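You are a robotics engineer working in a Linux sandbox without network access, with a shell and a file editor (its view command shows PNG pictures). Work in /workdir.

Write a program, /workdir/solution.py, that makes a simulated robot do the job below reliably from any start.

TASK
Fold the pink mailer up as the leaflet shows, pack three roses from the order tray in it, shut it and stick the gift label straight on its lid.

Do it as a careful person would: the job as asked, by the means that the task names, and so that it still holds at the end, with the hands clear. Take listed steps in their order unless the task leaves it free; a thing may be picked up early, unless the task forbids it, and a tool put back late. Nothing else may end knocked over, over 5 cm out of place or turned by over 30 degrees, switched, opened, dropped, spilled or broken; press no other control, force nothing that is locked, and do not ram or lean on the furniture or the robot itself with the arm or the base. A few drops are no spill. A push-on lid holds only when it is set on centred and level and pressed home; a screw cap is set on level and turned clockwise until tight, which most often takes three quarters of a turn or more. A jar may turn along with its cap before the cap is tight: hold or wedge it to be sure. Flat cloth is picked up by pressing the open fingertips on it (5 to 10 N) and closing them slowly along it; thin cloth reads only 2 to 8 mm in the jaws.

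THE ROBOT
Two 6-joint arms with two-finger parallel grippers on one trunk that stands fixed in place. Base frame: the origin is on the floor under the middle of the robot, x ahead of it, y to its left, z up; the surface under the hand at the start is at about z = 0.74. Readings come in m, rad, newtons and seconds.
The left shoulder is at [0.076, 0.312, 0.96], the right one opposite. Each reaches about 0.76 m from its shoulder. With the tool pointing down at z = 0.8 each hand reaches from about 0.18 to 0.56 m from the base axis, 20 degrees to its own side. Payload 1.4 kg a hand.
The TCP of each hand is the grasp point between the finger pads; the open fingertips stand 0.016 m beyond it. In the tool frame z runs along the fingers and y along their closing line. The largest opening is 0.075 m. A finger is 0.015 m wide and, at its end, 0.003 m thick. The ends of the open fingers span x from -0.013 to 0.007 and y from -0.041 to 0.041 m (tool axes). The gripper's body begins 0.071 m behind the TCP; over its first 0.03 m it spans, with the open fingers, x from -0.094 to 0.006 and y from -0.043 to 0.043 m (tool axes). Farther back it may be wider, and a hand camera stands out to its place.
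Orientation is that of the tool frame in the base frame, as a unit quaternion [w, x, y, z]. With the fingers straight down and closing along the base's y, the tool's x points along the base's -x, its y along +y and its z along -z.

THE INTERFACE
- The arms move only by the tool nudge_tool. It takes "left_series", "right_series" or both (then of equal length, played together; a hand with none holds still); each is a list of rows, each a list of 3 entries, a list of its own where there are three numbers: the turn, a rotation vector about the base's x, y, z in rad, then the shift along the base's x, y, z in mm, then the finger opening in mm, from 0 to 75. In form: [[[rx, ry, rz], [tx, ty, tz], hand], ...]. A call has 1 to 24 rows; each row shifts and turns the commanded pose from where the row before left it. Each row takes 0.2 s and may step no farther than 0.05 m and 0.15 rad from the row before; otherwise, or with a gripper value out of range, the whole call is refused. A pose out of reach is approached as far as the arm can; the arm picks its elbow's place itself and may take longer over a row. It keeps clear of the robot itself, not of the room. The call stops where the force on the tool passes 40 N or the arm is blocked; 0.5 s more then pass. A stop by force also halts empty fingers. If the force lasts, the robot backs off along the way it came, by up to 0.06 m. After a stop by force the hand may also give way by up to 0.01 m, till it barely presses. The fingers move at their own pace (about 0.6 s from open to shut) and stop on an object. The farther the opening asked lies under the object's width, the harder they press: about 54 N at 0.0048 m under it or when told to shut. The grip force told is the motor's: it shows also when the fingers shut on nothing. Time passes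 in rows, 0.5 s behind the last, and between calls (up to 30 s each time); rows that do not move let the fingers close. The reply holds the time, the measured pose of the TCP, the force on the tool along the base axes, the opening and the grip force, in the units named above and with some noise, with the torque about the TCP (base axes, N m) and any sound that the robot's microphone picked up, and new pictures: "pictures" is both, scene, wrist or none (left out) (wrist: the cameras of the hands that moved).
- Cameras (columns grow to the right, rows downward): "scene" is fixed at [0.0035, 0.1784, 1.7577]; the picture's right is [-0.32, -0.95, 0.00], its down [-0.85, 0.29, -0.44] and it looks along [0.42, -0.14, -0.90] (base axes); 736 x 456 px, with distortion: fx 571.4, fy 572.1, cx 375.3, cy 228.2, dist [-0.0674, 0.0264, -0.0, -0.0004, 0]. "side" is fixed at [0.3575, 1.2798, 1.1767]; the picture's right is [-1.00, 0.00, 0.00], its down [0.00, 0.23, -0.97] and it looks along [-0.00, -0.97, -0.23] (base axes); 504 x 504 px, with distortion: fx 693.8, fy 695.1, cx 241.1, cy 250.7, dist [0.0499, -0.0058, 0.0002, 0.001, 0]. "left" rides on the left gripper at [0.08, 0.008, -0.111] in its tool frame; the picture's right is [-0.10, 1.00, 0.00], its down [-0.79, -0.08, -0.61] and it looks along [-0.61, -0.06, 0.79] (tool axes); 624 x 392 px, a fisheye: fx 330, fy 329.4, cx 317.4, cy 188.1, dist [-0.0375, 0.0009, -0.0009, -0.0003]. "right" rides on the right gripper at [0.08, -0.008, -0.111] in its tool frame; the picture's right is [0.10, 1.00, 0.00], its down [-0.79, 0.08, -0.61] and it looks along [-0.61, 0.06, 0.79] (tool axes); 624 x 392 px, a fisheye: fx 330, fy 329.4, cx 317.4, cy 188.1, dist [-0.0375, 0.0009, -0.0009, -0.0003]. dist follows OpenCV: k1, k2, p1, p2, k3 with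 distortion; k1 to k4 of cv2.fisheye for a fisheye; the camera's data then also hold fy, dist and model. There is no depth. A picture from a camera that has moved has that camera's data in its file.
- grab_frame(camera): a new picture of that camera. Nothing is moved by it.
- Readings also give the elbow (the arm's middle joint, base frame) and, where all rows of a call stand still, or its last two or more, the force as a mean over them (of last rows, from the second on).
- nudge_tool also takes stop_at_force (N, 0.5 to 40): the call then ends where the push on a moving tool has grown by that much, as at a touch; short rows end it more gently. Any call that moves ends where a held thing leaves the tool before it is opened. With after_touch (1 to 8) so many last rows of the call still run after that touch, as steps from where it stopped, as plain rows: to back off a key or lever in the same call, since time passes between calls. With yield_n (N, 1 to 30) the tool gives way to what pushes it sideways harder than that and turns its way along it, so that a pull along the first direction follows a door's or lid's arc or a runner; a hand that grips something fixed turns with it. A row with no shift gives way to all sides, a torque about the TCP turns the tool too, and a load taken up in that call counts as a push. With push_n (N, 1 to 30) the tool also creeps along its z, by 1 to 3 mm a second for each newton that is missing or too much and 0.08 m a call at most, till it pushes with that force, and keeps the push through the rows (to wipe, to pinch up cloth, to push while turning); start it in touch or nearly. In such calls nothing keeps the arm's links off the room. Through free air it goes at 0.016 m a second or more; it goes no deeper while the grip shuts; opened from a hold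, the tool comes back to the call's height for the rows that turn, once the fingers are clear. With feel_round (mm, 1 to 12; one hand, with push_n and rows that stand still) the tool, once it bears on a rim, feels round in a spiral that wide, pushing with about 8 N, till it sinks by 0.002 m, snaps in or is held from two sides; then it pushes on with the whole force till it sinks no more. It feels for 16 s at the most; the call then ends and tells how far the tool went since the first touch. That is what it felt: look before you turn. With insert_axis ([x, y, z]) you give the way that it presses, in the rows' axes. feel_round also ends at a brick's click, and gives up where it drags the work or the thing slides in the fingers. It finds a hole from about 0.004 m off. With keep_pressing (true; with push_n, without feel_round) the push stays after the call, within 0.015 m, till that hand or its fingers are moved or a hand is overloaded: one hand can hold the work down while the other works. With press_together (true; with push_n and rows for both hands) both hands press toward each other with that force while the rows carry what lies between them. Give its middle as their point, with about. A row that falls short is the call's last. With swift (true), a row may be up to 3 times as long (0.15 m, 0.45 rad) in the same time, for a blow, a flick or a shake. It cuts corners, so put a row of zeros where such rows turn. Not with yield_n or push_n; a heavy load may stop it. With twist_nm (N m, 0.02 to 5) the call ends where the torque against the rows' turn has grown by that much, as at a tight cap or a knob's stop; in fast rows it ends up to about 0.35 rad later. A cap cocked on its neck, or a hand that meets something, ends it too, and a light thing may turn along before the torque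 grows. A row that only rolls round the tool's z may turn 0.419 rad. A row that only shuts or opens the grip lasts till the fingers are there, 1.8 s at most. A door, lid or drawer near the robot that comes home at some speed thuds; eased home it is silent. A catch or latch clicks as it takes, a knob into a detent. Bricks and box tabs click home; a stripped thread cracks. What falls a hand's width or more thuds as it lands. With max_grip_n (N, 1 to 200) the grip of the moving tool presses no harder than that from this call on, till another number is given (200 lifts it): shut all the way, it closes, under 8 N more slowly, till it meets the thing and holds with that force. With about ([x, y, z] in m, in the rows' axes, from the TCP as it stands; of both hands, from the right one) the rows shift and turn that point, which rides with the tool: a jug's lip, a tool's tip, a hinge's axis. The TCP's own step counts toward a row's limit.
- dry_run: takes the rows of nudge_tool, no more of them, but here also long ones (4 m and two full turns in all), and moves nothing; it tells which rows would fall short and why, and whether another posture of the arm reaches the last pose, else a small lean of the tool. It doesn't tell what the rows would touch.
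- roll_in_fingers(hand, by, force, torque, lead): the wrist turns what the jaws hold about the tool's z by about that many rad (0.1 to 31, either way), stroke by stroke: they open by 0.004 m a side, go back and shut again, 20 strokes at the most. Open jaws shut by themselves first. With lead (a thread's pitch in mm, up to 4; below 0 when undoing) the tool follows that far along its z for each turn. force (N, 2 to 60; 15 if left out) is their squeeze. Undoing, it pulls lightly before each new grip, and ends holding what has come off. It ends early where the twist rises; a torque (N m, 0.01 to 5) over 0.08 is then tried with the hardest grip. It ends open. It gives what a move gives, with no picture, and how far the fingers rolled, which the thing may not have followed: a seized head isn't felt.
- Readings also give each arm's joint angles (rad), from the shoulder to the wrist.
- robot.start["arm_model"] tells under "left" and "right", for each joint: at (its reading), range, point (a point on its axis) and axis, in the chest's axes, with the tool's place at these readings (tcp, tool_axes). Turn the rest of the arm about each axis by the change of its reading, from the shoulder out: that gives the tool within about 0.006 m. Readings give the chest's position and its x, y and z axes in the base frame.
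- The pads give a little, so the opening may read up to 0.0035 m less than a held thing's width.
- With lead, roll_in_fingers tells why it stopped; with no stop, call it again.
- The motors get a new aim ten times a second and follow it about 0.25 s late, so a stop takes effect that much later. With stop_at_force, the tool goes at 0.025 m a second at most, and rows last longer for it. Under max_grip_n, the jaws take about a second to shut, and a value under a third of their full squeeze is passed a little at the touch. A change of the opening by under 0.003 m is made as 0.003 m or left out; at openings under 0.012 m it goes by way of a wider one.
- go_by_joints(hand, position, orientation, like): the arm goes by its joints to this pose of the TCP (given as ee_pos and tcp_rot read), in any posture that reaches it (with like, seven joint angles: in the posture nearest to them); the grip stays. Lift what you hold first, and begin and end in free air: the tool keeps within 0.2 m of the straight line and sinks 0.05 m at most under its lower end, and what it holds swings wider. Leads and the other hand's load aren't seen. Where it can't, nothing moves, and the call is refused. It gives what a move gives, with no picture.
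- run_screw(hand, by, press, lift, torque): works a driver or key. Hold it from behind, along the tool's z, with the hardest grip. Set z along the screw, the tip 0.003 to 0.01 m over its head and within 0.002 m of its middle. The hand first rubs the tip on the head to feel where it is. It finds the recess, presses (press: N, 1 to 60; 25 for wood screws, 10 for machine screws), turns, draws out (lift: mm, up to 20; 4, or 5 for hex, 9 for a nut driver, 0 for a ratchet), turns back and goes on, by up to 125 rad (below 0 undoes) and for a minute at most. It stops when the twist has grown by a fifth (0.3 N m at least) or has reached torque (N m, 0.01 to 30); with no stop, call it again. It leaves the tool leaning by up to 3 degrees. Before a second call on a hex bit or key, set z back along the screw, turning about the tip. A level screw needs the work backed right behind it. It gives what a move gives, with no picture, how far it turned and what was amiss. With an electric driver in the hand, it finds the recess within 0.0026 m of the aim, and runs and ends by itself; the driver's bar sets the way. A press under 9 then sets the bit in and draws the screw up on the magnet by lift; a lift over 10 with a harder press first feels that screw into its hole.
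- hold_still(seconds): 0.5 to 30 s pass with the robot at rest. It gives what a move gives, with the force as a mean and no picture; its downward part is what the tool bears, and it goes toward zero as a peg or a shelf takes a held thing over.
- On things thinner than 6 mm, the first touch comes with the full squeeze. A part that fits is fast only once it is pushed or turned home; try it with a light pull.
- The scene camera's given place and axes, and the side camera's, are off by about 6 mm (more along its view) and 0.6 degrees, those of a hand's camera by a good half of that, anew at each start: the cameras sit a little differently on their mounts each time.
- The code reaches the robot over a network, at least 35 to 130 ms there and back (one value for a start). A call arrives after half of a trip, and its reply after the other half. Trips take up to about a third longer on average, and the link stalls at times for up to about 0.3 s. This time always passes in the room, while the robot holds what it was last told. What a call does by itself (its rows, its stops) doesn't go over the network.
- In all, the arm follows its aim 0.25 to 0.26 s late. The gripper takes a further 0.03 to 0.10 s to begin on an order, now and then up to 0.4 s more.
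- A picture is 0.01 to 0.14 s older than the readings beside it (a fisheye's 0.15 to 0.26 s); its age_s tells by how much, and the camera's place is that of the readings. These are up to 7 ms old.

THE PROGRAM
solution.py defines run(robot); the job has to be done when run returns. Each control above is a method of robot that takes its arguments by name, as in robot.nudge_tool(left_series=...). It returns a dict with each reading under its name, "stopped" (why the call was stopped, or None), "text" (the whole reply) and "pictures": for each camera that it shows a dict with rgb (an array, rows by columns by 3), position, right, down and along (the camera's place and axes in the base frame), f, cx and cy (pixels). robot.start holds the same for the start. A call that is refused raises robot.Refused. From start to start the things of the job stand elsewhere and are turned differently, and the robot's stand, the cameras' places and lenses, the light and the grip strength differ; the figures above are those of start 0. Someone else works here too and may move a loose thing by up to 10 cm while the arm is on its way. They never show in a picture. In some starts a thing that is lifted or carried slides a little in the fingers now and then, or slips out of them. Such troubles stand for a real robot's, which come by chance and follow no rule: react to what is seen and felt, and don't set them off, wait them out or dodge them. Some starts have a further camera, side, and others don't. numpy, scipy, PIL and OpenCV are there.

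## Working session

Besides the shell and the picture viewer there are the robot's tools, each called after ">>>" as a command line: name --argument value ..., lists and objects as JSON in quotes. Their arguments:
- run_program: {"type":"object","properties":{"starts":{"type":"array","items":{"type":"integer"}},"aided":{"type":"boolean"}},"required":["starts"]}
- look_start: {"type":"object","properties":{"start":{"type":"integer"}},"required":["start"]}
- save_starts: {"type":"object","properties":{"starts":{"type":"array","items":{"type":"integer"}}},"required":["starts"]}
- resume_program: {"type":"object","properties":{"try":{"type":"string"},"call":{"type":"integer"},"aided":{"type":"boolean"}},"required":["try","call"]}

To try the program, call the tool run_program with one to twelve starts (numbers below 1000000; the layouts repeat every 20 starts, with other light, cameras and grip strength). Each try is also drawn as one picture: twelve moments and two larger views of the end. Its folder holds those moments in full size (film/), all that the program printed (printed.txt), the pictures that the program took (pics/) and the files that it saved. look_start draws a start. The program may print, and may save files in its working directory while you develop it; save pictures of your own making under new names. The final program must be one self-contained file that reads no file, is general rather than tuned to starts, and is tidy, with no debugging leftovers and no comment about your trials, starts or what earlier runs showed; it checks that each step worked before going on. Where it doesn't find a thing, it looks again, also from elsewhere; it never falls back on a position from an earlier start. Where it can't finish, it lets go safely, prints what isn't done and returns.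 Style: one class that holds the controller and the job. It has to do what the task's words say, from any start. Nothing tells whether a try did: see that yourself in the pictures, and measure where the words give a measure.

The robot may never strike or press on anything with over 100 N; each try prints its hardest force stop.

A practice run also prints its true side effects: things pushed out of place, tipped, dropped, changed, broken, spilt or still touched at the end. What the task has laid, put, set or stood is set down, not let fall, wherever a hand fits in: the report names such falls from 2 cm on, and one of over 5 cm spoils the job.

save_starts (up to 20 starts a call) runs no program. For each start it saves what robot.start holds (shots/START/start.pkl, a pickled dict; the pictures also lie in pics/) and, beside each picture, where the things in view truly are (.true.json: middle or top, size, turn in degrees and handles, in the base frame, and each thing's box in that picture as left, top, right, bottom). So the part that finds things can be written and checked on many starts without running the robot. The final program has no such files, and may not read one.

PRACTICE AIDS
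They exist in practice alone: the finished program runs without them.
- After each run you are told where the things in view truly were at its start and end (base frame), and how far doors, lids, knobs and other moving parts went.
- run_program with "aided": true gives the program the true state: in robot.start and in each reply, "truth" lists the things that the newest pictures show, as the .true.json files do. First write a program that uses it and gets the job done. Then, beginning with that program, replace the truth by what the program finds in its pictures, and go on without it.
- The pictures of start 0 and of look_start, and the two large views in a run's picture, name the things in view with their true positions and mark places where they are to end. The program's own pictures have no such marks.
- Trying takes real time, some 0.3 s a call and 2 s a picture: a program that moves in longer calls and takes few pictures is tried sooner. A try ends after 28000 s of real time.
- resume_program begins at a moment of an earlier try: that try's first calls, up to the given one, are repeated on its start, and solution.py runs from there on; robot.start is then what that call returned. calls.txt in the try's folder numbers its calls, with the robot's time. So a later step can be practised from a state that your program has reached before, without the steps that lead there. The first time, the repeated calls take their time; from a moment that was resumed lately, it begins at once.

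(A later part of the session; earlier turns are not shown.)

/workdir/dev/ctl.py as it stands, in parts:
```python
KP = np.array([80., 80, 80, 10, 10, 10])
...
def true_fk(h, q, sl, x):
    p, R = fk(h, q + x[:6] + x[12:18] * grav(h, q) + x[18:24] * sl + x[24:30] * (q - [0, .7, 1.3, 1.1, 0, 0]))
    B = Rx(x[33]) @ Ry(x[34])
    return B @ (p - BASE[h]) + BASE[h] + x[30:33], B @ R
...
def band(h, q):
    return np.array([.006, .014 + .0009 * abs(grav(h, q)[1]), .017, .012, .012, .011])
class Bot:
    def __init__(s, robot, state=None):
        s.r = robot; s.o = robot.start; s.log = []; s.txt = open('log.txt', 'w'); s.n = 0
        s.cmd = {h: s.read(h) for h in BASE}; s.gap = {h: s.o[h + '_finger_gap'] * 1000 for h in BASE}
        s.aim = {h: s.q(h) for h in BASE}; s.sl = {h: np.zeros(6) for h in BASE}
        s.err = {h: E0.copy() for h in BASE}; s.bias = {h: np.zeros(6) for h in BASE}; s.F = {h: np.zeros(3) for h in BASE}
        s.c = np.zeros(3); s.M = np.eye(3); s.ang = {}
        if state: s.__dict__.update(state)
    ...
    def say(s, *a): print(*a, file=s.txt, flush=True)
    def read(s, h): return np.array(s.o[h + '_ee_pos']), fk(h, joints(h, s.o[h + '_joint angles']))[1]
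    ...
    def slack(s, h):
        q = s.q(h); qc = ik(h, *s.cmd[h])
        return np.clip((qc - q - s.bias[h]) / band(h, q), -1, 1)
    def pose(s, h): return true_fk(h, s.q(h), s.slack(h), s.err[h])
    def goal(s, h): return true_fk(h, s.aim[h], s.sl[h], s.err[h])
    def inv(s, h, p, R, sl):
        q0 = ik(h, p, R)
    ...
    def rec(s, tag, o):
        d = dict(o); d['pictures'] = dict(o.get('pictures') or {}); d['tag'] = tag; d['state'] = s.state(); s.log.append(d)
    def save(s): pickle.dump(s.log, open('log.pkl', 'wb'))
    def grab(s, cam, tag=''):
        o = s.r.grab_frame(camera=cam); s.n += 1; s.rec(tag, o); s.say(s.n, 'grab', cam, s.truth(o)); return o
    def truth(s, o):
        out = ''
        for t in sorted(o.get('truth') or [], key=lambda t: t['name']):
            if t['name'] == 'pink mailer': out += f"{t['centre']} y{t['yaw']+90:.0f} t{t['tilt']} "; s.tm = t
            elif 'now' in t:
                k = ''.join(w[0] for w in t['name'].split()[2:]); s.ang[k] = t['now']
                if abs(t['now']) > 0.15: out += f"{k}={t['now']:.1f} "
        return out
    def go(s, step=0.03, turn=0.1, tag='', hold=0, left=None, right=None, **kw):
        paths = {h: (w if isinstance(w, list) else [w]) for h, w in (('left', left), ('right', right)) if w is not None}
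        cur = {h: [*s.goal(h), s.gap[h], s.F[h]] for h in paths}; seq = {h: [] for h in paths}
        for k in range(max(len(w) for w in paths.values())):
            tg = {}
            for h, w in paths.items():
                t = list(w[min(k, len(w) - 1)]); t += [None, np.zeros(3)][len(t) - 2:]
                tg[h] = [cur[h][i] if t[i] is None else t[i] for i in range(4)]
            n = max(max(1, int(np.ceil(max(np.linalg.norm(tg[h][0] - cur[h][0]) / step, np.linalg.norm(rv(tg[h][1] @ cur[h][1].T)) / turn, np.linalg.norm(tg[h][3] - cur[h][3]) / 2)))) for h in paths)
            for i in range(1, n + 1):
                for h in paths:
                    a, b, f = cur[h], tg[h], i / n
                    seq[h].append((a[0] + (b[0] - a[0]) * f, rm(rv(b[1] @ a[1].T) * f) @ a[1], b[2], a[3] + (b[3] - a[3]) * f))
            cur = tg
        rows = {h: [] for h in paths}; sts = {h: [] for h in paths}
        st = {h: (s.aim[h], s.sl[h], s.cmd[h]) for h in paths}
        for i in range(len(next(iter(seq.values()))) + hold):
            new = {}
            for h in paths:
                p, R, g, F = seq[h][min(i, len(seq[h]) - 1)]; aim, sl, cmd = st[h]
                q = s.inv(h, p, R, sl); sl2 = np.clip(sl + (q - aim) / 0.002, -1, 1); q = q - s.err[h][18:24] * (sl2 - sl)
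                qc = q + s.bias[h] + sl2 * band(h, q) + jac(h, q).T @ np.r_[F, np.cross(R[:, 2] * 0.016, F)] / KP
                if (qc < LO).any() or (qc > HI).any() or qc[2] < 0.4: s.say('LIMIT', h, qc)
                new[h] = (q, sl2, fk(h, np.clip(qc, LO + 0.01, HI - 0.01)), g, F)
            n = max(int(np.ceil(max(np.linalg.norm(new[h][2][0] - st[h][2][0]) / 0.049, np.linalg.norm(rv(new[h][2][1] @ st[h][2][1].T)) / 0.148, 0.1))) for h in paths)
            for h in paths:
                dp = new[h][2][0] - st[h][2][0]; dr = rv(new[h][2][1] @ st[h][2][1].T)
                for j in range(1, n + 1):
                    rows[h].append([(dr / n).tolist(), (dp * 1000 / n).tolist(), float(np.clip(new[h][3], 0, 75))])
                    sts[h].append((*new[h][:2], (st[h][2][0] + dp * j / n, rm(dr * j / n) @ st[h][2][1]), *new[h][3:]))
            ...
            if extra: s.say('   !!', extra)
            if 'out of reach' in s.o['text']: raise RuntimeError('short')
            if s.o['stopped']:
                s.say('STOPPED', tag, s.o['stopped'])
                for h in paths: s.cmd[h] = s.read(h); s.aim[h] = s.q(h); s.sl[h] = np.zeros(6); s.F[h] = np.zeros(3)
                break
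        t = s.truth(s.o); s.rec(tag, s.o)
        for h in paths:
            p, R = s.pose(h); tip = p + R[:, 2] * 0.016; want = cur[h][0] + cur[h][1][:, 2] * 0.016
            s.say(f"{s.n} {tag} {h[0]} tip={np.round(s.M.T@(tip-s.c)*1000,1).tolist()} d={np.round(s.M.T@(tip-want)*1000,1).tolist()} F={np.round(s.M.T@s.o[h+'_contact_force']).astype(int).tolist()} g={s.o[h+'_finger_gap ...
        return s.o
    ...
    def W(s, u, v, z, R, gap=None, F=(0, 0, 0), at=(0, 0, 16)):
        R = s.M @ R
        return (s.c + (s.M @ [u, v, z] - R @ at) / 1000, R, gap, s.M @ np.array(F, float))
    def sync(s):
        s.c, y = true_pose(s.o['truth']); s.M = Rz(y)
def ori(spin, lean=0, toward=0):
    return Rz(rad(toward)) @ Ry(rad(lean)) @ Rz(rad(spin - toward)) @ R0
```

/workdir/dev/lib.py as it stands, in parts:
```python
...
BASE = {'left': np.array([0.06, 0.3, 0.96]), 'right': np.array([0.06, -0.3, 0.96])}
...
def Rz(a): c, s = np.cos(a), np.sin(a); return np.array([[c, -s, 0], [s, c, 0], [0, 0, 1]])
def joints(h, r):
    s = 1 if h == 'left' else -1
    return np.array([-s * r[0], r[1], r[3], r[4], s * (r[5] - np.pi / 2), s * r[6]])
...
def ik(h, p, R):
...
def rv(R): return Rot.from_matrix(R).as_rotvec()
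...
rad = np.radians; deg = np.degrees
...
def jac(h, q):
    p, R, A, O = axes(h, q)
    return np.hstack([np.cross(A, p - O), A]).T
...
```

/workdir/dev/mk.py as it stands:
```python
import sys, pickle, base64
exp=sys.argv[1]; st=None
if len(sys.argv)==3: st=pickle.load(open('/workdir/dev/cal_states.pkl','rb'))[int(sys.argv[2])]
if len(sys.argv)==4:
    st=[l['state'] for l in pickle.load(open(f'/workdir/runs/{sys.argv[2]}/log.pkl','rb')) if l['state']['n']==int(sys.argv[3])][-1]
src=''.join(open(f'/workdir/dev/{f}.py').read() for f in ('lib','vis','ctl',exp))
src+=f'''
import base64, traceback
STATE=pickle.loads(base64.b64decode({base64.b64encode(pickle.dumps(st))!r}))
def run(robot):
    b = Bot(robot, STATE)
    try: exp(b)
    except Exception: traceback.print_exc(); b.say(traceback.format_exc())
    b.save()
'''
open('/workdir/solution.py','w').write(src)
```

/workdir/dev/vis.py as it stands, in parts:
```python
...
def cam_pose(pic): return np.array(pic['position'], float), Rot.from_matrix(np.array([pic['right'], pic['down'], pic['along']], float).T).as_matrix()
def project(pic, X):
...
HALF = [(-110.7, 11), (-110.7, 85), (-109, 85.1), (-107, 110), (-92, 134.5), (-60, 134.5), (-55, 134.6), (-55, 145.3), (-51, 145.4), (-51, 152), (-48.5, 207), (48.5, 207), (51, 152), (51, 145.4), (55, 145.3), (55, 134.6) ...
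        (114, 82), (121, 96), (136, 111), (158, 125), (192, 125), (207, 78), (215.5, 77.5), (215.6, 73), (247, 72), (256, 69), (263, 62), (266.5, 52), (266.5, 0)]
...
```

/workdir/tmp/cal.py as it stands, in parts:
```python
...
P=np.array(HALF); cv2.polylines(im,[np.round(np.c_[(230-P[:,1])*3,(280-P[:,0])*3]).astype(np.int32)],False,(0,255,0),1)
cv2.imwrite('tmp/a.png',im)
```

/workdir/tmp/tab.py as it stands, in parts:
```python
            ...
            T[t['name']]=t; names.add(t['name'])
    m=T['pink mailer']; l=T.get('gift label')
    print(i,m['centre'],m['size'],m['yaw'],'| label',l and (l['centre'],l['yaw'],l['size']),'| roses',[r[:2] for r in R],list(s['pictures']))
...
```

```bash
cd /workdir && d=runs/$(ls runs | tail -1); cat $d/log.txt
```

```text
1 ap l tip=[-78.0, 115.1, 104.0] d=[-2.0, -0.4, -1.2] F=[-3, 3, 0] g=60.0 [0.375, -0.074, 0.741] y-3 t0 
1 ap r tip=[-52.8, -41.9, 11.8] d=[-2.8, -1.9, -3.2] F=[0, 1, 1] g=0.0 
2 press r tip=[-50.9, -42.3, 0.7] d=[-0.9, -2.3, -2.3] F=[0, -1, 22] g=0.0 [0.375, -0.074, 0.741] y-3 t0 
3 ap l tip=[-81.3, 115.9, 16.1] d=[-5.3, 2.9, -1.2] F=[0, 0, 2] g=60.0 [0.375, -0.074, 0.741] y-3 t0 
4 push l tip=[-79.4, 103.1, 4.9] d=[-3.4, -1.9, -0.3] F=[-2, 5, 2] g=60.2 [0.375, -0.074, 0.742] y-3 t0 
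5 arc7 l tip=[-79.3, 103.8, 9.4] d=[-3.3, -0.8, -1.8] F=[-1, 4, -2] g=60.4 [0.375, -0.074, 0.741] y-3 t0 lfe=5.2 
6 arc12 l tip=[-79.5, 103.1, 13.1] d=[-3.5, -0.8, -2.6] F=[-1, 4, -3] g=60.4 [0.375, -0.074, 0.741] y-3 t0 lfe=8.8 
7 arc15 l tip=[-79.4, 103.0, 15.4] d=[-3.4, -0.1, -3.3] F=[-1, 4, -2] g=60.4 [0.375, -0.074, 0.741] y-3 t0 lfe=11.9 
8 arc18 l tip=[-79.3, 102.2, 17.4] d=[-3.3, -0.0, -3.8] F=[-1, 5, -3] g=60.4 [0.375, -0.074, 0.741] y-3 t0 lfe=13.8 
9 arc20 l tip=[-79.8, 102.6, 18.4] d=[-3.8, 0.8, -4.3] F=[0, 5, -2] g=60.4 [0.375, -0.074, 0.741] y-3 t0 lfe=15.8 
10 arc22 l tip=[-79.2, 101.1, 21.1] d=[-3.2, 0.0, -3.3] F=[-1, 5, -3] g=60.4 [0.375, -0.074, 0.741] y-3 t0 lfe=18.7 
11 arc25 l tip=[-79.1, 100.9, 23.1] d=[-3.1, 0.9, -3.6] F=[0, 5, -3] g=60.4 [0.375, -0.074, 0.741] y-3 t0 lfe=20.5 
12 arc27 l tip=[-70.5, 78.7, 33.3] d=[5.5, -20.7, 5.2] F=[1, 1, -2] g=60.0 [0.375, -0.074, 0.741] y-3 t0 lfe=3.6 
13 off l tip=[-78.4, 118.6, 16.7] d=[-2.4, -1.4, -1.6] F=[3, -2, -1] g=60.0 [0.375, -0.074, 0.741] y-3 t0 lfe=3.6 
14 wait l tip=[-78.4, 119.1, 16.6] d=[-2.4, -0.9, -1.7] F=[2, -2, -2] g=60.0 [0.375, -0.074, 0.741] y-3 t0 lfe=3.6 
16 press r tip=[-2.4, -24.9, 0.6] d=[-2.4, -4.9, -2.4] F=[-1, -1, 20] g=0.0 [0.375, -0.075, 0.741] y-3 t0 lfe=3.6 
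17 ap l tip=[-4.6, 187.6, 12.2] d=[-4.6, 2.2, -5.0] F=[1, -1, 2] g=60.0 [0.375, -0.075, 0.741] y-3 t0 lfe=3.6 
18 push l tip=[-6.4, 175.5, 4.7] d=[-6.4, -2.0, -0.5] F=[-4, 6, 3] g=60.4 [0.375, -0.075, 0.741] y-3 t0 lfe=3.6 
19 arc7 l tip=[-6.3, 175.4, 10.1] d=[-6.3, -1.6, -2.3] F=[-1, 5, -2] g=60.4 [0.375, -0.075, 0.741] y-3 t0 lfe=3.6 low=1.8 lwt=0.3 
20 arc10 l tip=[-6.4, 175.0, 14.3] d=[-6.4, -1.4, -2.1] F=[-2, 6, -3] g=60.4 [0.375, -0.075, 0.741] y-3 t0 lfe=3.6 liw=1.4 low=2.6 lwt=1.7 
21 arc15 l tip=[-6.2, 174.9, 18.6] d=[-6.2, -0.5, -2.2] F=[-2, 5, -3] g=60.4 [0.375, -0.075, 0.741] y-3 t0 lfe=3.6 liw=2.7 low=3.3 lwt=3.0 
22 arc19 l tip=[-6.3, 174.1, 22.1] d=[-6.3, -0.1, -2.6] F=[-1, 5, -1] g=60.4 [0.375, -0.075, 0.741] y-3 t0 lfe=3.6 liw=4.2 low=3.6 lwt=4.6 
23 arc23 l tip=[-6.7, 172.9, 25.5] d=[-6.7, 0.1, -2.7] F=[-2, 6, -2] g=60.4 [0.375, -0.075, 0.741] y-3 t0 lfe=3.6 liw=5.9 low=3.7 lwt=6.3 
24 arc26 l tip=[-6.4, 171.8, 28.8] d=[-6.4, 0.6, -2.8] F=[-1, 5, -1] g=60.4 [0.375, -0.075, 0.741] y-3 t0 lfe=3.6 liw=7.4 low=3.9 lwt=7.8 
25 arc30 l tip=[-6.7, 170.4, 32.4] d=[-6.7, 0.9, -2.4] F=[-1, 6, -2] g=60.5 [0.375, -0.075, 0.741] y-3 t0 lfe=3.6 liw=9.4 low=3.9 lwt=9.7 
26 arc33 l tip=[-6.8, 169.8, 33.9] d=[-6.8, 2.4, -4.2] F=[-1, 5, -2] g=60.5 [0.375, -0.075, 0.741] y-3 t0 lfe=3.6 liw=10.3 low=3.9 lwt=10.7 
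27 arc35 l tip=[-6.6, 169.3, 35.5] d=[-6.6, 3.0, -4.2] F=[-1, 7, -1] g=60.5 [0.375, -0.075, 0.741] y-3 t0 lfe=3.6 liw=10.9 low=3.9 lwt=11.2 
28 arc36 l tip=[-6.1, 169.0, 35.7] d=[-6.1, 3.4, -5.0] F=[-1, 7, 0] g=60.5 [0.375, -0.075, 0.741] y-3 t0 lfe=3.6 liw=11.2 low=3.9 lwt=11.6 
29 arc37 l tip=[-6.3, 167.5, 38.3] d=[-6.3, 2.3, -2.9] F=[-1, 6, -1] g=60.4 [0.375, -0.075, 0.741] y-3 t0 lfe=3.6 liw=12.4 low=4.4 lwt=12.8 
30 arc41 l tip=[-6.3, 167.3, 39.4] d=[-6.3, 4.3, -4.5] F=[0, 7, 0] g=60.5 [0.375, -0.075, 0.741] y-3 t0 lfe=3.6 liw=12.4 low=4.5 lwt=12.8 
31 arc41 l tip=[-6.1, 167.5, 39.3] d=[-6.1, 4.7, -4.8] F=[0, 6, -1] g=60.5 [0.375, -0.075, 0.741] y-3 t0 lfe=3.6 liw=12.8 low=4.5 lwt=13.1 
32 arc41 l tip=[-6.5, 166.8, 39.7] d=[-6.5, 4.5, -4.9] F=[1, 6, -1] g=60.5 [0.375, -0.075, 0.741] y-3 t0 lfe=3.6 liw=12.9 low=4.5 lwt=13.2 
33 off l tip=[-3.8, 190.0, 48.2] d=[-3.8, -2.4, -1.0] F=[4, 0, -2] g=60.0 [0.375, -0.075, 0.741] y-3 t0 lfe=3.6 liw=-0.4 low=1.0 lwt=-0.5 
34 wait l tip=[-3.8, 190.8, 48.8] d=[-3.8, -1.6, -0.4] F=[4, -1, -1] g=60.0 [0.375, -0.075, 0.741] y-3 t0 lfe=3.6 liw=-0.4 low=1.0 lwt=-0.5 
35 grab left [0.375, -0.075, 0.741] y-3 t0 lfe=3.6 liw=-0.4 low=1.0 lwt=-0.5 
```

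```bash
cd /workdir && cat > tmp/t.py <<'E'
import sys; sys.path.insert(0,'dev')
exec(open('dev/lib.py').read()+open('dev/vis.py').read()+open('dev/ctl.py').read())
L=pickle.load(open(sys.argv[1]+'/log.pkl','rb'))
for h in ('left','right'):
  for l in L[:int(sys.argv[2])]:
    if h+'_ee_pos' not in l: continue
    s=l['state']; q=joints(h,l[h+'_joint angles']); qc=ik(h,*s['cmd'][h])
    print(h[0],l['tag'],'aim-q',np.round((s['aim'][h]-q)*1e3),'cmd-q-bias',np.round((qc-q-s['bias'][h])*1e3),'sl',np.round(s['sl'][h],1), 'q',np.round(q,2))
  print(band(h,q),s['bias'][h])
print(L[0]['text']); print(L[0]['left_ee_pos'],L[0]['left_tcp_rot'],L[0]['left_joint angles'])
E
python3 tmp/t.py runs/012_start5 5
```

```text
l ap aim-q [ 2. -8. -6. -4. -3. -2.] cmd-q-bias [ -4.  14.  11. -16.   9.   9.] sl [-1.  1.  1. -1.  1.  1.] q [-0.32  0.61  1.93  0.56 -0.02  1.81]
l fix aim-q [ 2. 10. -6. -2. -3. -2.] cmd-q-bias [  5. -12. -23. -14. -12.  -6.] sl [ 0.5 -1.  -1.  -1.  -0.8 -0.3] q [-0.32  0.58  1.93  0.56 -0.02  1.81]
l fix aim-q [-1.  4. -2.  2.  6.  6.] cmd-q-bias [  5.  26. -19.  -9.  -6.  -5.] sl [ 1.  1. -1. -1. -1. -1.] q [-0.32  0.6   1.92  0.55 -0.03  1.8 ]
l press aim-q [ -0.   7. -14.  -2.   6.   5.] cmd-q-bias [  4.  29.   3. -14.  -6.  -4.] sl [ 0.8  1.   1.  -1.  -1.  -0.8] q [-0.32  0.63  1.95  0.51 -0.03  1.8 ]
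l touch aim-q [-4.  0. -3. -4.  8.  8.] cmd-q-bias [-14.  26. -19.   3. -16.  19.] sl [-1.  1. -1.  1. -1.  1.] q [-0.34  0.64  1.92  0.52 -0.03  1.82]
[0.006  0.0217 0.017  0.012  0.012  0.011 ] [-0.     -0.0052  0.0089 -0.0053 -0.      0.    ]
r ap aim-q [ -0.  -1. -11.   7.   6.   5.] cmd-q-bias [-2. 22.  6. -5. 18.  8.] sl [-0.3  1.   1.  -1.   1.   0.3] q [0.41 0.84 1.56 0.8  0.37 0.03]
r fix aim-q [-1. -1.  6.  0.  1. -1.] cmd-q-bias [ -4.   5. -11.  12.  13.  10.] sl [-0.5  0.3 -1.   1.   1.   1. ] q [0.41 0.84 1.54 0.81 0.38 0.04]
r fix aim-q [-1. -2. -1. -6.  3. -2.] cmd-q-bias [-7. -6. 16.  6. 15.  1.] sl [-1.  -0.2  1.   1.   1.   0.3] q [0.41 0.84 1.55 0.82 0.37 0.04]
r press aim-q [ 2.  1. -6.  7.  8. -4.] cmd-q-bias [ -3.  76.  33. -76. -58.  18.] sl [-0.9  1.   1.  -1.   1.   0.2] q [0.41 0.87 1.56 0.77 0.37 0.04]
r touch aim-q [ 2.  1. -6.  7.  8. -4.] cmd-q-bias [ -3.  76.  33. -76. -58.  18.] sl [-0.9  1.   1.  -1.   1.   0.2] q [0.41 0.87 1.56 0.77 0.37 0.04]
[0.006  0.0231 0.017  0.012  0.012  0.011 ] [-0.      0.0014 -0.0066  0.0007  0.     -0.    ]
t: 4.6
left_ee_pos: [0.4064, 0.1348, 0.7705]
left_tcp_rot: [0.003, -0.677, 0.736, -0.024]
left_contact_force: [0.3, 1.1, 1.9]
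left_mean force: [0.64, -0.02, 1.28]
left_torque: [-0.03, 0.02, -0.03]
left_finger_gap: 0.036
left_grip_force: 0.1
left_joint angles: [0.325, 0.607, 0.0, 1.929, 0.559, 1.553, 1.813]
left_elbow: [0.222, 0.2451, 1.1773]
right_ee_pos: [0.3723, -0.0986, 0.7683]
right_tcp_rot: [-0.067, -0.212, 0.959, 0.175]
right_contact_force: [0.1, 0.7, 1.3]
right_mean force: [0.26, 0.29, 1.11]
right_torque: [-0.08, 0.0, -0.03]
right_finger_gap: 0.0
right_grip_force: 38.4
right_joint angles: [0.414, 0.843, 0.0, 1.562, 0.803, 1.199, -0.033]
right_elbow: [0.2591, -0.213, 1.136]
left joints allow a turn about the tool's z of: [4.014, -0.175]
right joints allow a turn about the tool's z of: [2.094, -2.094]
chest position: [-0.0001, 0.0, 0.9599]
chest axes: [[1.0, 0.0, 0.0], [0.0, 1.0, 0.0], [0.0, 0.0, 1.0]]
[0.4064, 0.1348, 0.7705] [0.003, -0.677, 0.736, -0.024] [0.325, 0.607, 0.0, 1.929, 0.559, 1.553, 1.813]
```

```bash
cd /workdir && cat > tmp/t.py <<'E'
import sys,json,glob
exec(open('dev/lib.py').read()+open('dev/vis.py').read()+open('dev/ctl.py').read())
ims=[]
for s in range(20):
    o=pickle.load(open(f'shots/{s}/start.pkl','rb')); pic=o['pictures']['scene']; p,R=cam_pose(pic)
    k=0.0033
    xs=np.arange(0.9,0.0,-k); ys=np.arange(0.62,-0.66,-k)
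    X=np.stack(np.broadcast_arrays(xs[:,None],ys[None],0.74),-1)
    uv=project(pic,(X-p)@R).astype(np.float32); im=cv2.remap(pic['rgb'][...,::-1].copy(),uv[...,0],uv[...,1],1)
    T={}
    for f in glob.glob(f'/workdir/shots/{s}/pics/*.true.json'):
        t=json.load(open(f)); t=t if isinstance(t,list) else t.get('things',t)
        for x in t: T.setdefault(x['name'],x)
    m=T['pink mailer']; H=np.array(HALF+[(a,-b) for a,b in HALF[::-1]])/1000@Rz(rad(m['yaw']+90))[:2,:2].T+m['centre'][:2]
    px=lambda P:np.int32(np.c_[(0.62-P[:,1])/k,(0.9-P[:,0])/k])
    cv2.polylines(im,[px(H)],True,(0,255,0))
    l=T['gift label']; H=np.array([[-.014,.06],[.104,.06],[.104,-.06],[-.014,-.06]])@Rz(rad(l['yaw']+90))[:2,:2].T+l['centre'][:2]
    cv2.polylines(im,[px(H)],True,(0,255,255))
    for y in (.3,-.3): cv2.circle(im,tuple(px(np.array([[.06,y]]))[0].tolist()),4,(0,0,255),-1)
    cv2.polylines(im,[px(np.array([[.11,.3],[.11,-.3]]))],False,(0,0,255))
    cv2.putText(im,str(s),(3,18),0,0.6,(0,255,0),2); ims.append(im)
cv2.imwrite('tmp/a.png',np.vstack([np.hstack(ims[i:i+5]) for i in range(0,20,5)]))
E
python3 tmp/t.py
```

```text
(no output)
```

View /workdir/tmp/a.png

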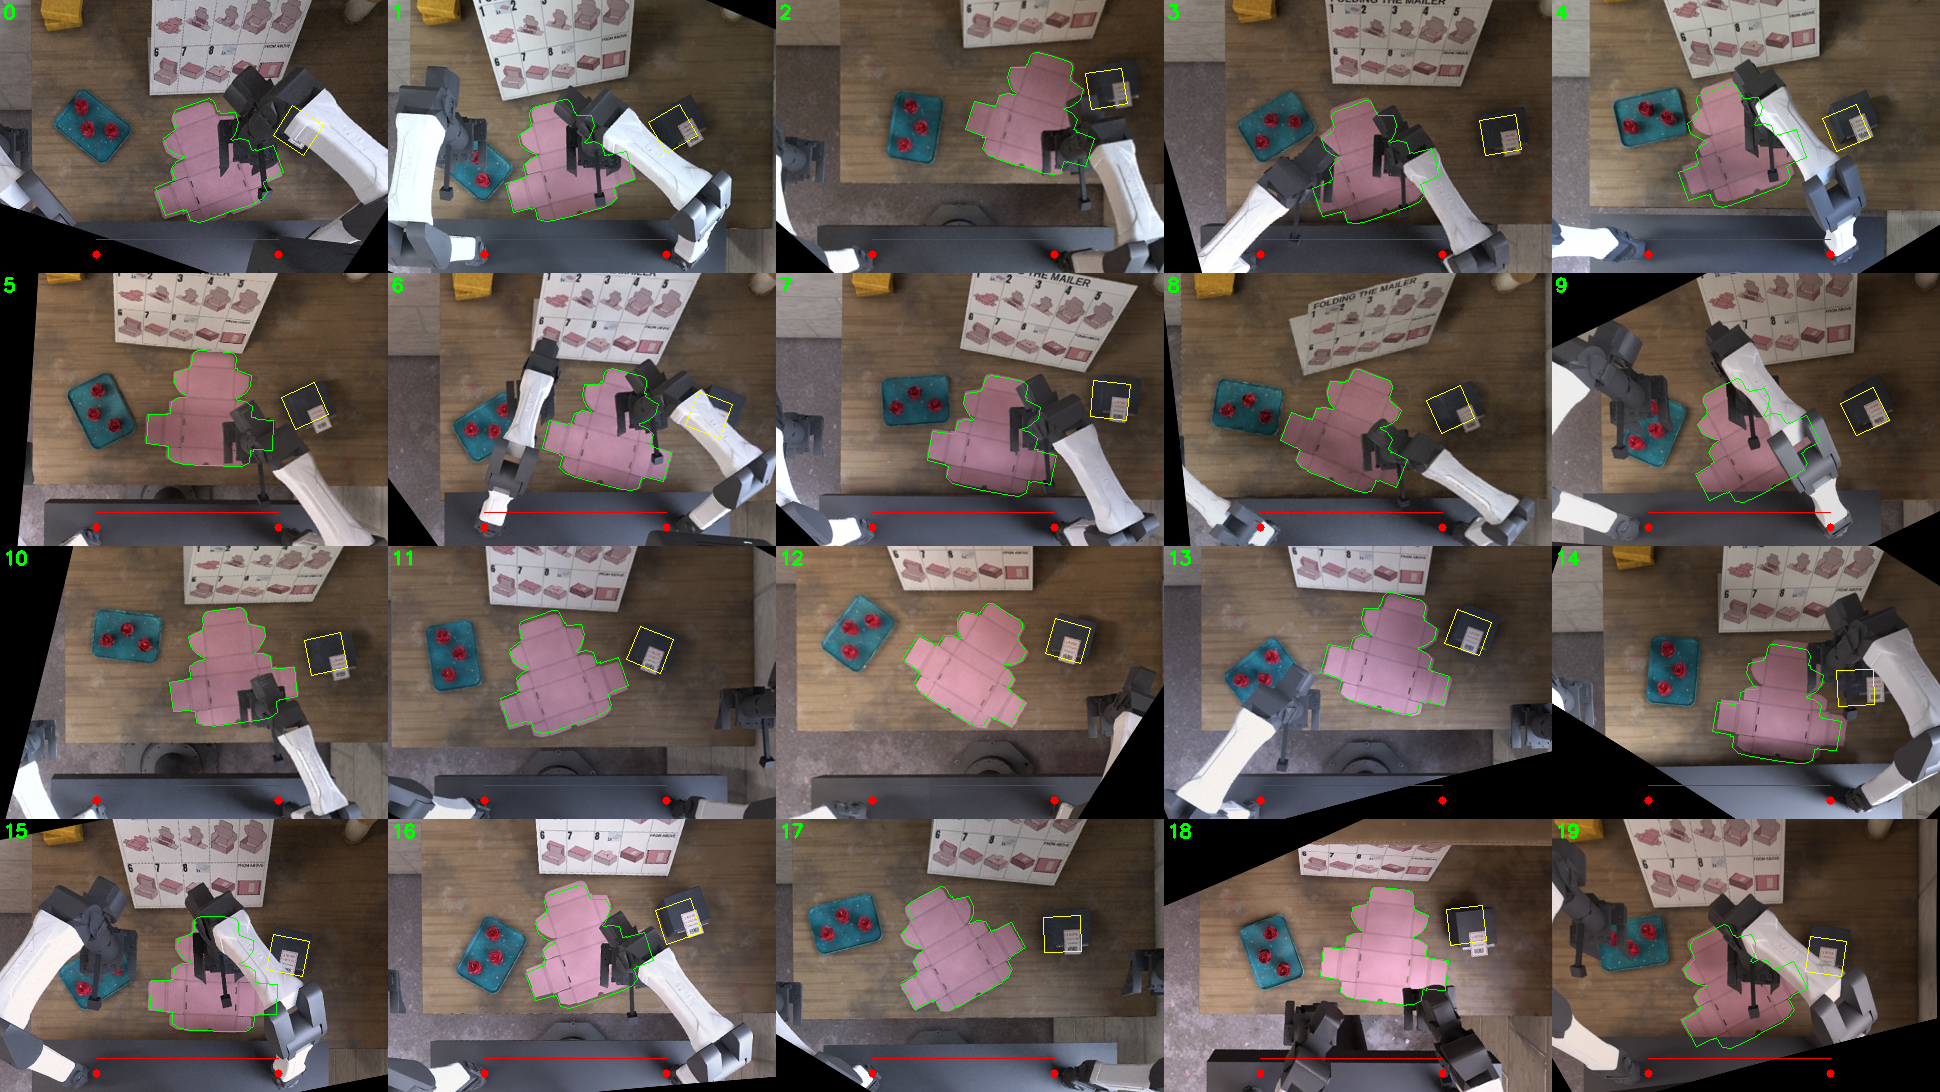

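```bash
cd /workdir && cat > dev/e5.py <<'E'
def exp(b):
    b.sync(); b.c = np.array([0, 0, 0.74]); b.M = np.eye(3); W = b.W
    b.go(right=W(350, -350, 200, ori(0), 0), left=W(350, 100, 150, ori(0), 40), tag='ap', hold=2)
    def probe(a, z, tag):
        p0, R0_ = b.cmd['left']
        rows = [[rv(a[1] @ R0_.T).tolist(), ((a[0] - p0) * 1000).tolist(), 40]] + [[[0, 0, 0], ((z[0] - a[0]) * 1000 / 20).tolist(), 40]] * 20
        o = b.r.dry_run(left_series=rows); b.n += 1
        b.say(tag, o['text'][:130].replace('\n', ' | ')); return o
    for name, R in (('s0', ori(0)), ('s-90', ori(-90)), ('s-90 l30', ori(-90, 30, 180)), ('s-140', ori(-140)), ('s0 l40left', ori(0, 40, 90))):
        for z in (0, 50):
            o = probe(W(300, 80, z, R), W(100, 80, z, R), f'{name} z{z} x 300-10*(row-1)')
    b.say(o.keys(), o['text'][:900])
    b.go(right=W(380, -50, 100, ori(0), 0), left=W(380, 200, 100, ori(0), 40), tag='ap', hold=2)
    for name, R in (('s0', ori(0)), ('s-90', ori(-90)), ('s90', ori(80)), ('s0 l20', ori(0, 20, 90)), ('s0 l45', ori(0, 45, 90))):
        probe(W(380, 150, 100, R), W(380, -50, 100, R), f'{name} dy 200-10*(row-1)')
    b.go(right=W(380, -50, 100, ori(0, 25, -90), 0), tag='ap', hold=2)
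    for name, R in (('s0', ori(0)), ('s-90', ori(-90)), ('s0 l25', ori(0, 25, 90))):
        probe(W(380, 150, 100, R), W(380, -50, 100, R), f'r25 {name} dy 200-10*(row-1)')
    b.go(right=W(300, -350, 150, ori(0), 0), left=W(380, 450, 200, ori(0), 0), tag='ap', hold=2); b.grab('side')
    b.go(left=W(380, 450, 200, ori(-90), 0), tag='ap', hold=2); b.grab('side')
    b.go(left=W(380, 450, 200, ori(-90), 75), tag='ap', hold=4); b.grab('side')
E
python3 dev/mk.py e5 5; ls shots/5/pics shots/15/pics shots/17/pics | grep png
```

```text
000_left.png
000_right.png
000_scene.png
000_side.png
000_left.png
000_right.png
000_scene.png
000_side.png
000_left.png
000_right.png
000_scene.png
000_side.png
```

>>> run_program --starts '[5]' --aided true

```text
start 5: the program ran to its end; ended at 20 s after 27 calls; force stops 0; side effects: none; picture: runs/014_start5/film.png
truly, at the start (base frame, m): pink mailer middle [0.375, -0.074, 0.741], turned -93.0 degrees; rose middle [0.431, 0.299, 0.769], turned -173.0 degrees; pink mailer inside top [0.379, -0.075, 0.743], turned -93.0 degrees; rose middle [0.396, 0.232, 0.769], turned 117.0 degrees; rose middle [0.507, 0.288, 0.769], turned -103.0 degrees; gift label middle [0.42, -0.405, 0.815], turned -66.0 degrees; pink mailer front wall middle [0.293, -0.07, 0.741], turned to -0.0 degrees (shut 90.0, open 0.0); pink mailer right front ear middle [0.288, -0.178, 0.741], turned to -0.0 degrees (shut 90.0, open 0.0); pink mailer right outer wall middle [0.369, -0.191, 0.741], turned to 0.0 degrees (shut 90.0, open 0.0); pink mailer right wall top middle [0.367, -0.223, 0.741], turned to -0.0 degrees (shut 90.0, open 0.0); pink mailer right inner wall middle [0.365, -0.254, 0.741], turned to -0.0 degrees (shut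 90.0, open 0.0); pink mailer back wall middle [0.458, -0.079, 0.741], turned to -0.0 degrees (shut 90.0, open 0.0); pink mailer right back ear middle [0.45, -0.187, 0.741], turned to 0.0 degrees (shut 90.0, open 0.0); pink mailer left front ear middle [0.3, 0.038, 0.741], turned to -0.0 degrees (shut 90.0, open 0.0); pink mailer left outer wall middle [0.381, 0.043, 0.741], turned to 0.0 degrees (shut 90.0, open 0.0); pink mailer left wall top middle [0.383, 0.074, 0.741], turned to -0.0 degrees (shut 90.0, open 0.0)
truly, at the end (base frame, m): pink mailer middle [0.375, -0.074, 0.741], turned -93.0 degrees; rose middle [0.431, 0.299, 0.769], turned -173.0 degrees; pink mailer inside top [0.379, -0.075, 0.743], turned -93.0 degrees; rose middle [0.396, 0.232, 0.769], turned 117.0 degrees; rose middle [0.507, 0.288, 0.769], turned -103.0 degrees; gift label middle [0.42, -0.405, 0.815], turned -66.0 degrees; pink mailer right inner wall middle [0.365, -0.254, 0.741], turned to -0.0 degrees (shut 90.0, open 0.0); label feeder middle [0.461, -0.387, 0.777], turned -66.0 degrees; pink mailer right wall top middle [0.367, -0.223, 0.741], turned to -0.0 degrees (shut 90.0, open 0.0); pink mailer right front ear middle [0.288, -0.178, 0.741], turned to -0.0 degrees (shut 90.0, open 0.0); pink mailer right outer wall middle [0.369, -0.191, 0.741], turned to 0.0 degrees (shut 90.0, open 0.0); pink mailer right back ear middle [0.45, -0.187, 0.741], turned to 0.0 degrees (shut 90.0, open 0.0); order tray middle [0.441, 0.28, 0.746], turned -63.0 degrees; pink mailer front wall middle [0.293, -0.07, 0.741], turned to -0.0 degrees (shut 90.0, open 0.0); pink mailer right lid wing middle [0.534, -0.181, 0.741], turned to 0.0 degrees (shut 90.0, open 0.0); pink mailer back wall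 middle [0.458, -0.079, 0.741], turned to -0.0 degrees (shut 90.0, open 0.0)
truly, parts that move: pink mailer front wall turns from 90 (shut) to 0 (open) degrees: -0 at the start, -0 to -0 on the way, -0 at the end; pink mailer right front ear turns from 90 (shut) to 0 (open) degrees: -0 at the start, -0 to -0 on the way, -0 at the end; pink mailer right outer wall turns from 90 (shut) to 0 (open) degrees: 0 at the start, 0 to 0 on the way, 0 at the end; pink mailer right wall top turns from 90 (shut) to 0 (open) degrees: -0 at the start, -0 to -0 on the way, -0 at the end; pink mailer right inner wall turns from 90 (shut) to 0 (open) degrees: -0 at the start, -0 to -0 on the way, -0 at the end; pink mailer back wall turns from 90 (shut) to 0 (open) degrees: -0 at the start, -0 to -0 on the way, -0 at the end; pink mailer right back ear turns from 90 (shut) to 0 (open) degrees: 0 at the start, 0 to 0 on the way, 0 at the end; pink mailer left front ear turns from 90 (shut) to 0 (open) degrees: -0 at the start, -0 to -0 on the way, -0 at the end
```

```bash
cd /workdir && d=runs/$(ls runs | tail -1); cat $d/log.txt | cut -c1-260; python3 - <<E
import cv2,glob,numpy as np
f=sorted(glob.glob('$d/pics/*side.png'))[-3:]
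cv2.imwrite('tmp/a.png',np.hstack([cv2.imread(x) for x in f])); print(open(f[0][:-3]+'json').read())
E
```

```text
1 ap l tip=[347.9, 97.4, 147.3] d=[-2.1, -2.6, -2.7] F=[-4, 3, 0] g=39.9 [0.375, -0.074, 0.741] y-3 t0 
1 ap r tip=[352.2, -349.7, 198.5] d=[2.2, 0.3, -1.5] F=[-4, 2, -2] g=0.0 
s0 z0 x 300-10*(row-1) left hand would fall short: row 15, 16, 17, 18, 19, 20, 21 (row 15: the arm would meet the robot's body; short by 0.011 m and 0.0 
s0 z50 x 300-10*(row-1) left hand would fall short: row 15, 16, 17, 18, 19, 20, 21 (row 15: the arm would meet the robot's body; short by 0.012 m and 0.0 
s-90 z0 x 300-10*(row-1) left hand would fall short: row 11, 12, 13, 14, 15, 16, 17, 18, 19, 20, 21 (row 11: the arm would meet the robot's body; short by 
s-90 z50 x 300-10*(row-1) left hand would fall short: row 11, 12, 13, 14, 15, 16, 17, 18, 19, 20, 21 (row 11: the arm would meet the robot's body; short by 
s-90 l30 z0 x 300-10*(row-1) left hand would fall short: row 5, 6, 7, 8, 9, 10, 11, 12, 13, 14, 15, 16, 17, 18, 19, 20, 21 (row 5: the arm would meet the robot
s-90 l30 z50 x 300-10*(row-1) left hand would fall short: row 7, 8, 9, 10, 11, 12, 13, 14, 15, 16, 17, 18, 19, 20, 21 (row 7: the arm would meet the robot's bod
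s-140 z0 x 300-10*(row-1) left hand would fall short: row 5, 6, 7, 8, 9, 10, 11, 12, 13, 14, 15, 16, 17, 18, 19, 20, 21 (row 5: the arm would meet the robot
s-140 z50 x 300-10*(row-1) left hand would fall short: row 6, 7, 8, 9, 10, 11, 12, 13, 14, 15, 16, 17, 18, 19, 20, 21 (row 6: the arm would meet the robot's 
s0 l40left z0 x 300-10*(row-1) left hand would fall short: row 5, 6, 7, 8, 9, 10, 11, 12, 13, 14, 15, 16, 17, 18, 19, 20, 21 (row 5: the arm would meet the robot
s0 l40left z50 x 300-10*(row-1) left hand would fall short: row 15, 16, 17, 18, 19, 20, 21 (row 15: the arm would meet the robot's body; short by 0.011 m and 0.0 
dict_keys(['stopped', 'text', 'left hand would fall short', 'truth', 'pictures']) left hand would fall short: row 15, 16, 17, 18, 19, 20, 21 (row 15: the arm would meet the robot's body; short by 0.011 m and 0.0 rad; no clear posture reaches the last pose from
12 ap l tip=[376.7, 202.0, 97.6] d=[-3.3, 2.0, -2.4] F=[0, 0, 2] g=39.9 [0.375, -0.074, 0.741] y-3 t0 
12 ap r tip=[378.1, -47.6, 99.4] d=[-1.9, 2.4, -0.6] F=[-4, -4, 0] g=0.0 
s0 dy 200-10*(row-1) left hand would fall short: row 7, 8, 9, 10, 11, 12, 13, 14, 15, 16, 17, 18, 19, 20, 21 (row 7: the arm would meet the other arm; 
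s-90 dy 200-10*(row-1) left hand would fall short: row 5, 6, 7, 8, 9, 10, 11, 12, 13, 14, 15, 16, 17, 18, 19, 20, 21 (row 5: the arm would meet the other
s90 dy 200-10*(row-1) left hand would fall short: row 13, 14, 15, 16, 17, 18, 19, 20, 21 (row 13: the arm would meet the other arm; short by 0.01 m and 
s0 l20 dy 200-10*(row-1) left hand would fall short: row 14, 15, 16, 17, 18, 19, 20, 21 (row 14: the arm would meet the other arm; short by 0.013 m and 0.0
s0 l45 dy 200-10*(row-1) left hand would fall short: row 20, 21 (row 20: the arm would meet the other arm; short by 0.005 m and 0.0 rad; no clear posture r
18 ap r tip=[381.5, -51.4, 98.4] d=[1.5, -1.4, -1.6] F=[5, 2, 0] g=0.0 [0.375, -0.074, 0.741] y-3 t0 
r25 s0 dy 200-10*(row-1) left hand would fall short: row 17, 18, 19, 20, 21 (row 17: the arm would meet the other arm; short by 0.013 m and 0.0 rad; no cle
r25 s-90 dy 200-10*(row-1) left hand would fall short: row 14, 15, 16, 17, 18, 19, 20, 21 (row 14: the arm would meet the other arm; short by 0.008 m and 0.0
r25 s0 l25 dy 200-10*(row-1) every row is in reach
22 ap l tip=[377.0, 452.8, 198.9] d=[-3.0, 2.8, -1.1] F=[-4, -2, -3] g=0.0 [0.375, -0.074, 0.741] y-3 t0 
22 ap r tip=[300.0, -349.0, 151.5] d=[-0.0, 1.0, 1.5] F=[4, 0, 0] g=0.0 
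23 grab side [0.375, -0.074, 0.741] y-3 t0 
24 ap l tip=[377.6, 450.4, 199.2] d=[-2.4, 0.4, -0.8] F=[4, 0, 2] g=0.0 [0.375, -0.074, 0.741] y-3 t0 
25 grab side [0.375, -0.074, 0.741] y-3 t0 
26 ap l tip=[377.7, 450.6, 199.1] d=[-2.3, 0.6, -0.9] F=[3, 1, 1] g=74.5 [0.375, -0.074, 0.741] y-3 t0 
27 grab side [0.375, -0.074, 0.741] y-3 t0 
{"position": [0.1988, 0.8917, 1.1206], "right": [-0.9707, -0.2403, 0.0], "down": [-0.0667, 0.2693, -0.9607], "along": [0.2309, -0.9326, -0.2774], "f": 605.0, "cx": 241.1, "cy": 250.7, "fy": 606.1, "dist": [0.0499, -0.0058, 0.0002, 0.001, 0], "model": "radial", "age_s": 0.096}
```

View /workdir/tmp/a.png

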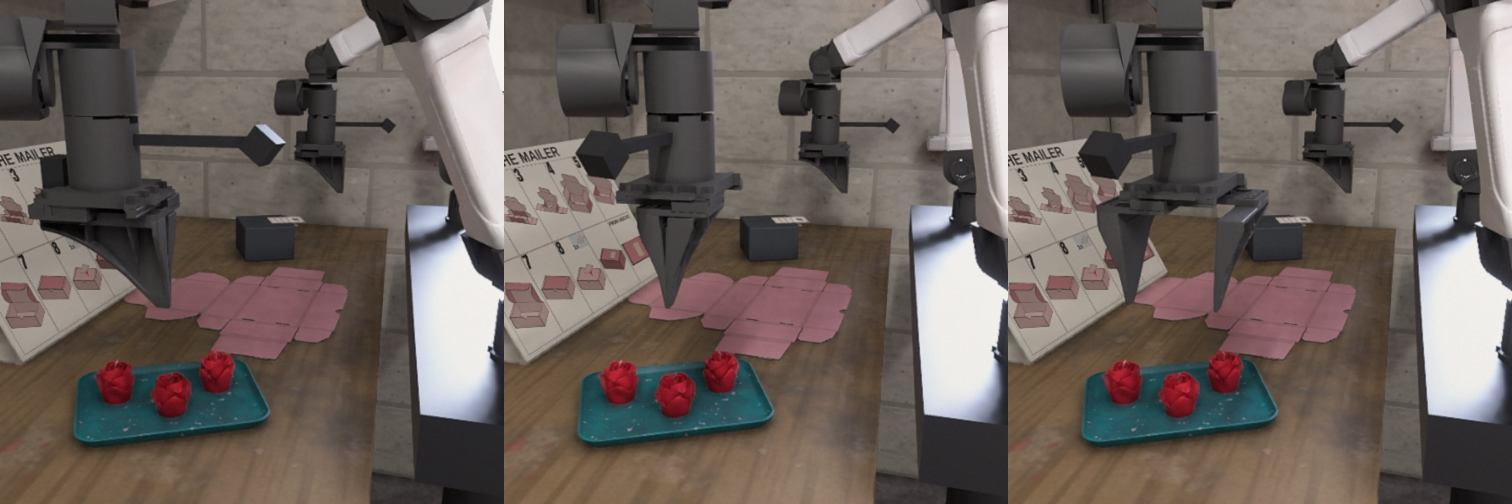

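```bash
cd /workdir && python3 - <<'E'
s=open('dev/ctl.py').read()
s=s.replace("qc = q + s.bias[h] + sl2 * band(h, q) + jac(h, q).T @ np.r_[F, np.cross(R[:, 2] * 0.016, F)] / KP",
"qc = q + s.bias[h] + sl2 * band(h, q) * 0.85 + jac(h, q).T @ np.r_[F, np.cross(R @ s.at[h], F)] * (1 / KP + s.err[h][12:18])")
s=s.replace("s.c = np.zeros(3); s.M","s.at = {h: np.array([0, 0, .016]) for h in BASE}; s.c = np.zeros(3); s.M")
s=s.replace("""                tg[h] = [cur[h][i] if""","""                if len(t) > 4: s.at[h] = t[4]
                tg[h] = [cur[h][i] if""")
s=s.replace("R, gap, s.M @ np.array(F, float))","R, gap, s.M @ np.array(F, float), np.array(at) / 1000)")
s=s.replace("p, R = s.pose(h); tip = p + R[:, 2] * 0.016; want = cur[h][0] + cur[h][1][:, 2] * 0.016","p, R = s.pose(h); tip = p + R @ s.at[h]; want = cur[h][0] + cur[h][1] @ s.at[h]")
s=s.replace("def pose(s, h): return true_fk(h, s.q(h), s.slack(h), s.err[h])","""def pose(s, h):
        q = s.q(h); sl = s.slack(h); tau = (ik(h, *s.cmd[h]) - q - s.bias[h] - sl * band(h, q)) * KP
        return true_fk(h, q - tau * s.err[h][12:18], sl, s.err[h])""")
s=s.replace("out += f\"{t['centre']} y{t['yaw']+90:.0f} t{t['tilt']} \"; s.tm = t","""
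                k = f"{t['centre']} y{t['yaw']+90:.0f} t{t['tilt']} "; s.tm = t
                if k != getattr(s, 'lastk', ''): out += k
                s.lastk = k""")
open('dev/ctl.py','w').write(s)
E
cat > dev/e4.py <<'E'
def exp(b):
    b.sync(); W = b.W
    RH = ori(0, 25, -60); RL = ori(-90, 10, 180); G = 50; at = (0, -G / 2, 16)
    b.go(right=[W(40, -20, 100, RH, 0), W(40, -20, 15, RH)], left=W(-122, 40, 100, RL, G, at=at), tag='ap', hold=2, pictures='wrist')
    b.go(right=[W(40, -20, 3, RH), W(40, -20, 3, RH, F=(0, 0, -26))], step=0.005, tag='press')
    def arc(a, f, p, r=57, lean=10):
        c, s = np.cos(rad(a)), np.sin(rad(a))
        return W(-54 - r * c, 40, r * s, ori(-90, lean, 180), F=(f * c + p * s, 0, -f * s + p * c), at=at)
    def engage(f):
        b.go(left=[W(-122, 40, 40, RL, G, at=at), W(-119, 40, 12, RL, G, at=at)], tag='ap', step=0.01, hold=2)
        b.go(left=[arc(0, 0, -2, 65), arc(0, 1, -2)] + [arc(0, x, -2) for x in np.linspace(1, f, 10)], step=0.003, tag='push')
    engage(12)
    for a in (5, 10, 15): b.go(left=arc(a, 12, a / 5), step=0.003, tag='arc%d' % a)
    for f in (10, 8, 7, 6, 5, 4, 3):
        if b.ang['fw'] < 5: break
        b.go(left=arc(15, f, 3), tag='f%d' % f)
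    engage(12)
    for a in (10, 20, 30, 40, 50):
        b.go(left=arc(a, 12, min(a / 5, 4)), step=0.003, tag='arc%d' % a)
        if b.ang['fw'] < a - 17: break
    b.go(left=[arc(50, 0, 0), arc(50, 0, 0, 70), W(-125, 40, 50, RL, G, at=at)], step=0.01, tag='off')
E
python3 dev/mk.py e4 5
```

```text
(no output)
```

>>> run_program --starts '[5]' --aided true

```text
start 5: the program ran to its end; ended at 35 s after 15 calls; force stops 0; side effects: gift mailer is still touched; picture: runs/015_start5/film.png
truly, at the start (base frame, m): pink mailer middle [0.375, -0.074, 0.741], turned -93.0 degrees; rose middle [0.431, 0.299, 0.769], turned -173.0 degrees; pink mailer inside top [0.379, -0.075, 0.743], turned -93.0 degrees; rose middle [0.396, 0.232, 0.769], turned 117.0 degrees; rose middle [0.507, 0.288, 0.769], turned -103.0 degrees; gift label middle [0.42, -0.405, 0.815], turned -66.0 degrees; pink mailer front wall middle [0.293, -0.07, 0.741], turned to -0.0 degrees (shut 90.0, open 0.0); pink mailer right front ear middle [0.288, -0.178, 0.741], turned to -0.0 degrees (shut 90.0, open 0.0); pink mailer right outer wall middle [0.369, -0.191, 0.741], turned to 0.0 degrees (shut 90.0, open 0.0); pink mailer right wall top middle [0.367, -0.223, 0.741], turned to -0.0 degrees (shut 90.0, open 0.0); pink mailer right inner wall middle [0.365, -0.254, 0.741], turned to -0.0 degrees (shut 90.0, open 0.0); pink mailer back wall middle [0.458, -0.079, 0.741], turned to -0.0 degrees (shut 90.0, open 0.0); pink mailer right back ear middle [0.45, -0.187, 0.741], turned to 0.0 degrees (shut 90.0, open 0.0); pink mailer left front ear middle [0.3, 0.038, 0.741], turned to -0.0 degrees (shut 90.0, open 0.0); pink mailer left outer wall middle [0.381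, 0.043, 0.741], turned to 0.0 degrees (shut 90.0, open 0.0); pink mailer left wall top middle [0.383, 0.074, 0.741], turned to -0.0 degrees (shut 90.0, open 0.0)
truly, at the end (base frame, m): pink mailer middle [0.383, -0.074, 0.741], turned -97.0 degrees; rose middle [0.431, 0.299, 0.769], turned -173.0 degrees; pink mailer inside top [0.387, -0.074, 0.743], turned -97.0 degrees; rose middle [0.396, 0.232, 0.769], turned 117.0 degrees; rose middle [0.507, 0.288, 0.769], turned -103.0 degrees; gift label middle [0.42, -0.405, 0.815], turned -66.0 degrees; pink mailer back wall middle [0.465, -0.083, 0.742], turned to 0.1 degrees (shut 90.0, open 0.0); pink mailer front wall middle [0.301, -0.064, 0.742], turned to 0.0 degrees (shut 90.0, open 0.0); pink mailer right back ear middle [0.451, -0.191, 0.742], turned to 0.1 degrees (shut 90.0, open 0.0); pink mailer right outer wall middle [0.369, -0.19, 0.742], turned to 0.4 degrees (shut 90.0, open 0.0); pink mailer left front ear middle [0.314, 0.043, 0.742], turned to -0.0 degrees (shut 90.0, open 0.0); pink mailer lid middle [0.545, -0.092, 0.742], turned to -0.2 degrees (shut 90.0, open 0.0); pink mailer right wall top middle [0.366, -0.222, 0.742], turned to -0.0 degrees (shut 90.0, open 0.0); pink mailer right lid wing middle [0.535, -0.19, 0.742], turned to 0.0 degrees (shut 90.0, open 0.0); pink mailer left back ear middle [0.476, 0.025, 0.742], turned to 0.1 degrees (shut 90.0, open 0.0); pink mailer right front ear middle [0.29, -0.172, 0.742], turned to 0.0 degrees (shut 90.0, open 0.0)
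truly, parts that move: pink mailer front wall turns from 90 (shut) to 0 (open) degrees: -0 at the start, -0 to 8.8 on the way, 0 at the end; pink mailer right front ear turns from 90 (shut) to 0 (open) degrees: -0 at the start, -0 to -0 on the way, 0 at the end; pink mailer right outer wall turns from 90 (shut) to 0 (open) degrees: 0 at the start, 0 to 0.4 on the way, 0.4 at the end; pink mailer right wall top turns from 90 (shut) to 0 (open) degrees: -0 at the start, -0 to -0 on the way, -0 at the end; pink mailer right inner wall turns from 90 (shut) to 0 (open) degrees: -0 at the start, -0 to -0 on the way, -0 at the end; pink mailer back wall turns from 90 (shut) to 0 (open) degrees: -0 at the start, -0 to 2.1 on the way, 0.1 at the end; pink mailer right back ear turns from 90 (shut) to 0 (open) degrees: 0 at the start, 0 to 0.1 on the way, 0.1 at the end; pink mailer left front ear turns from 90 (shut) to 0 (open) degrees: -0 at the start, -0 to -0 on the way, -0 at the end
```

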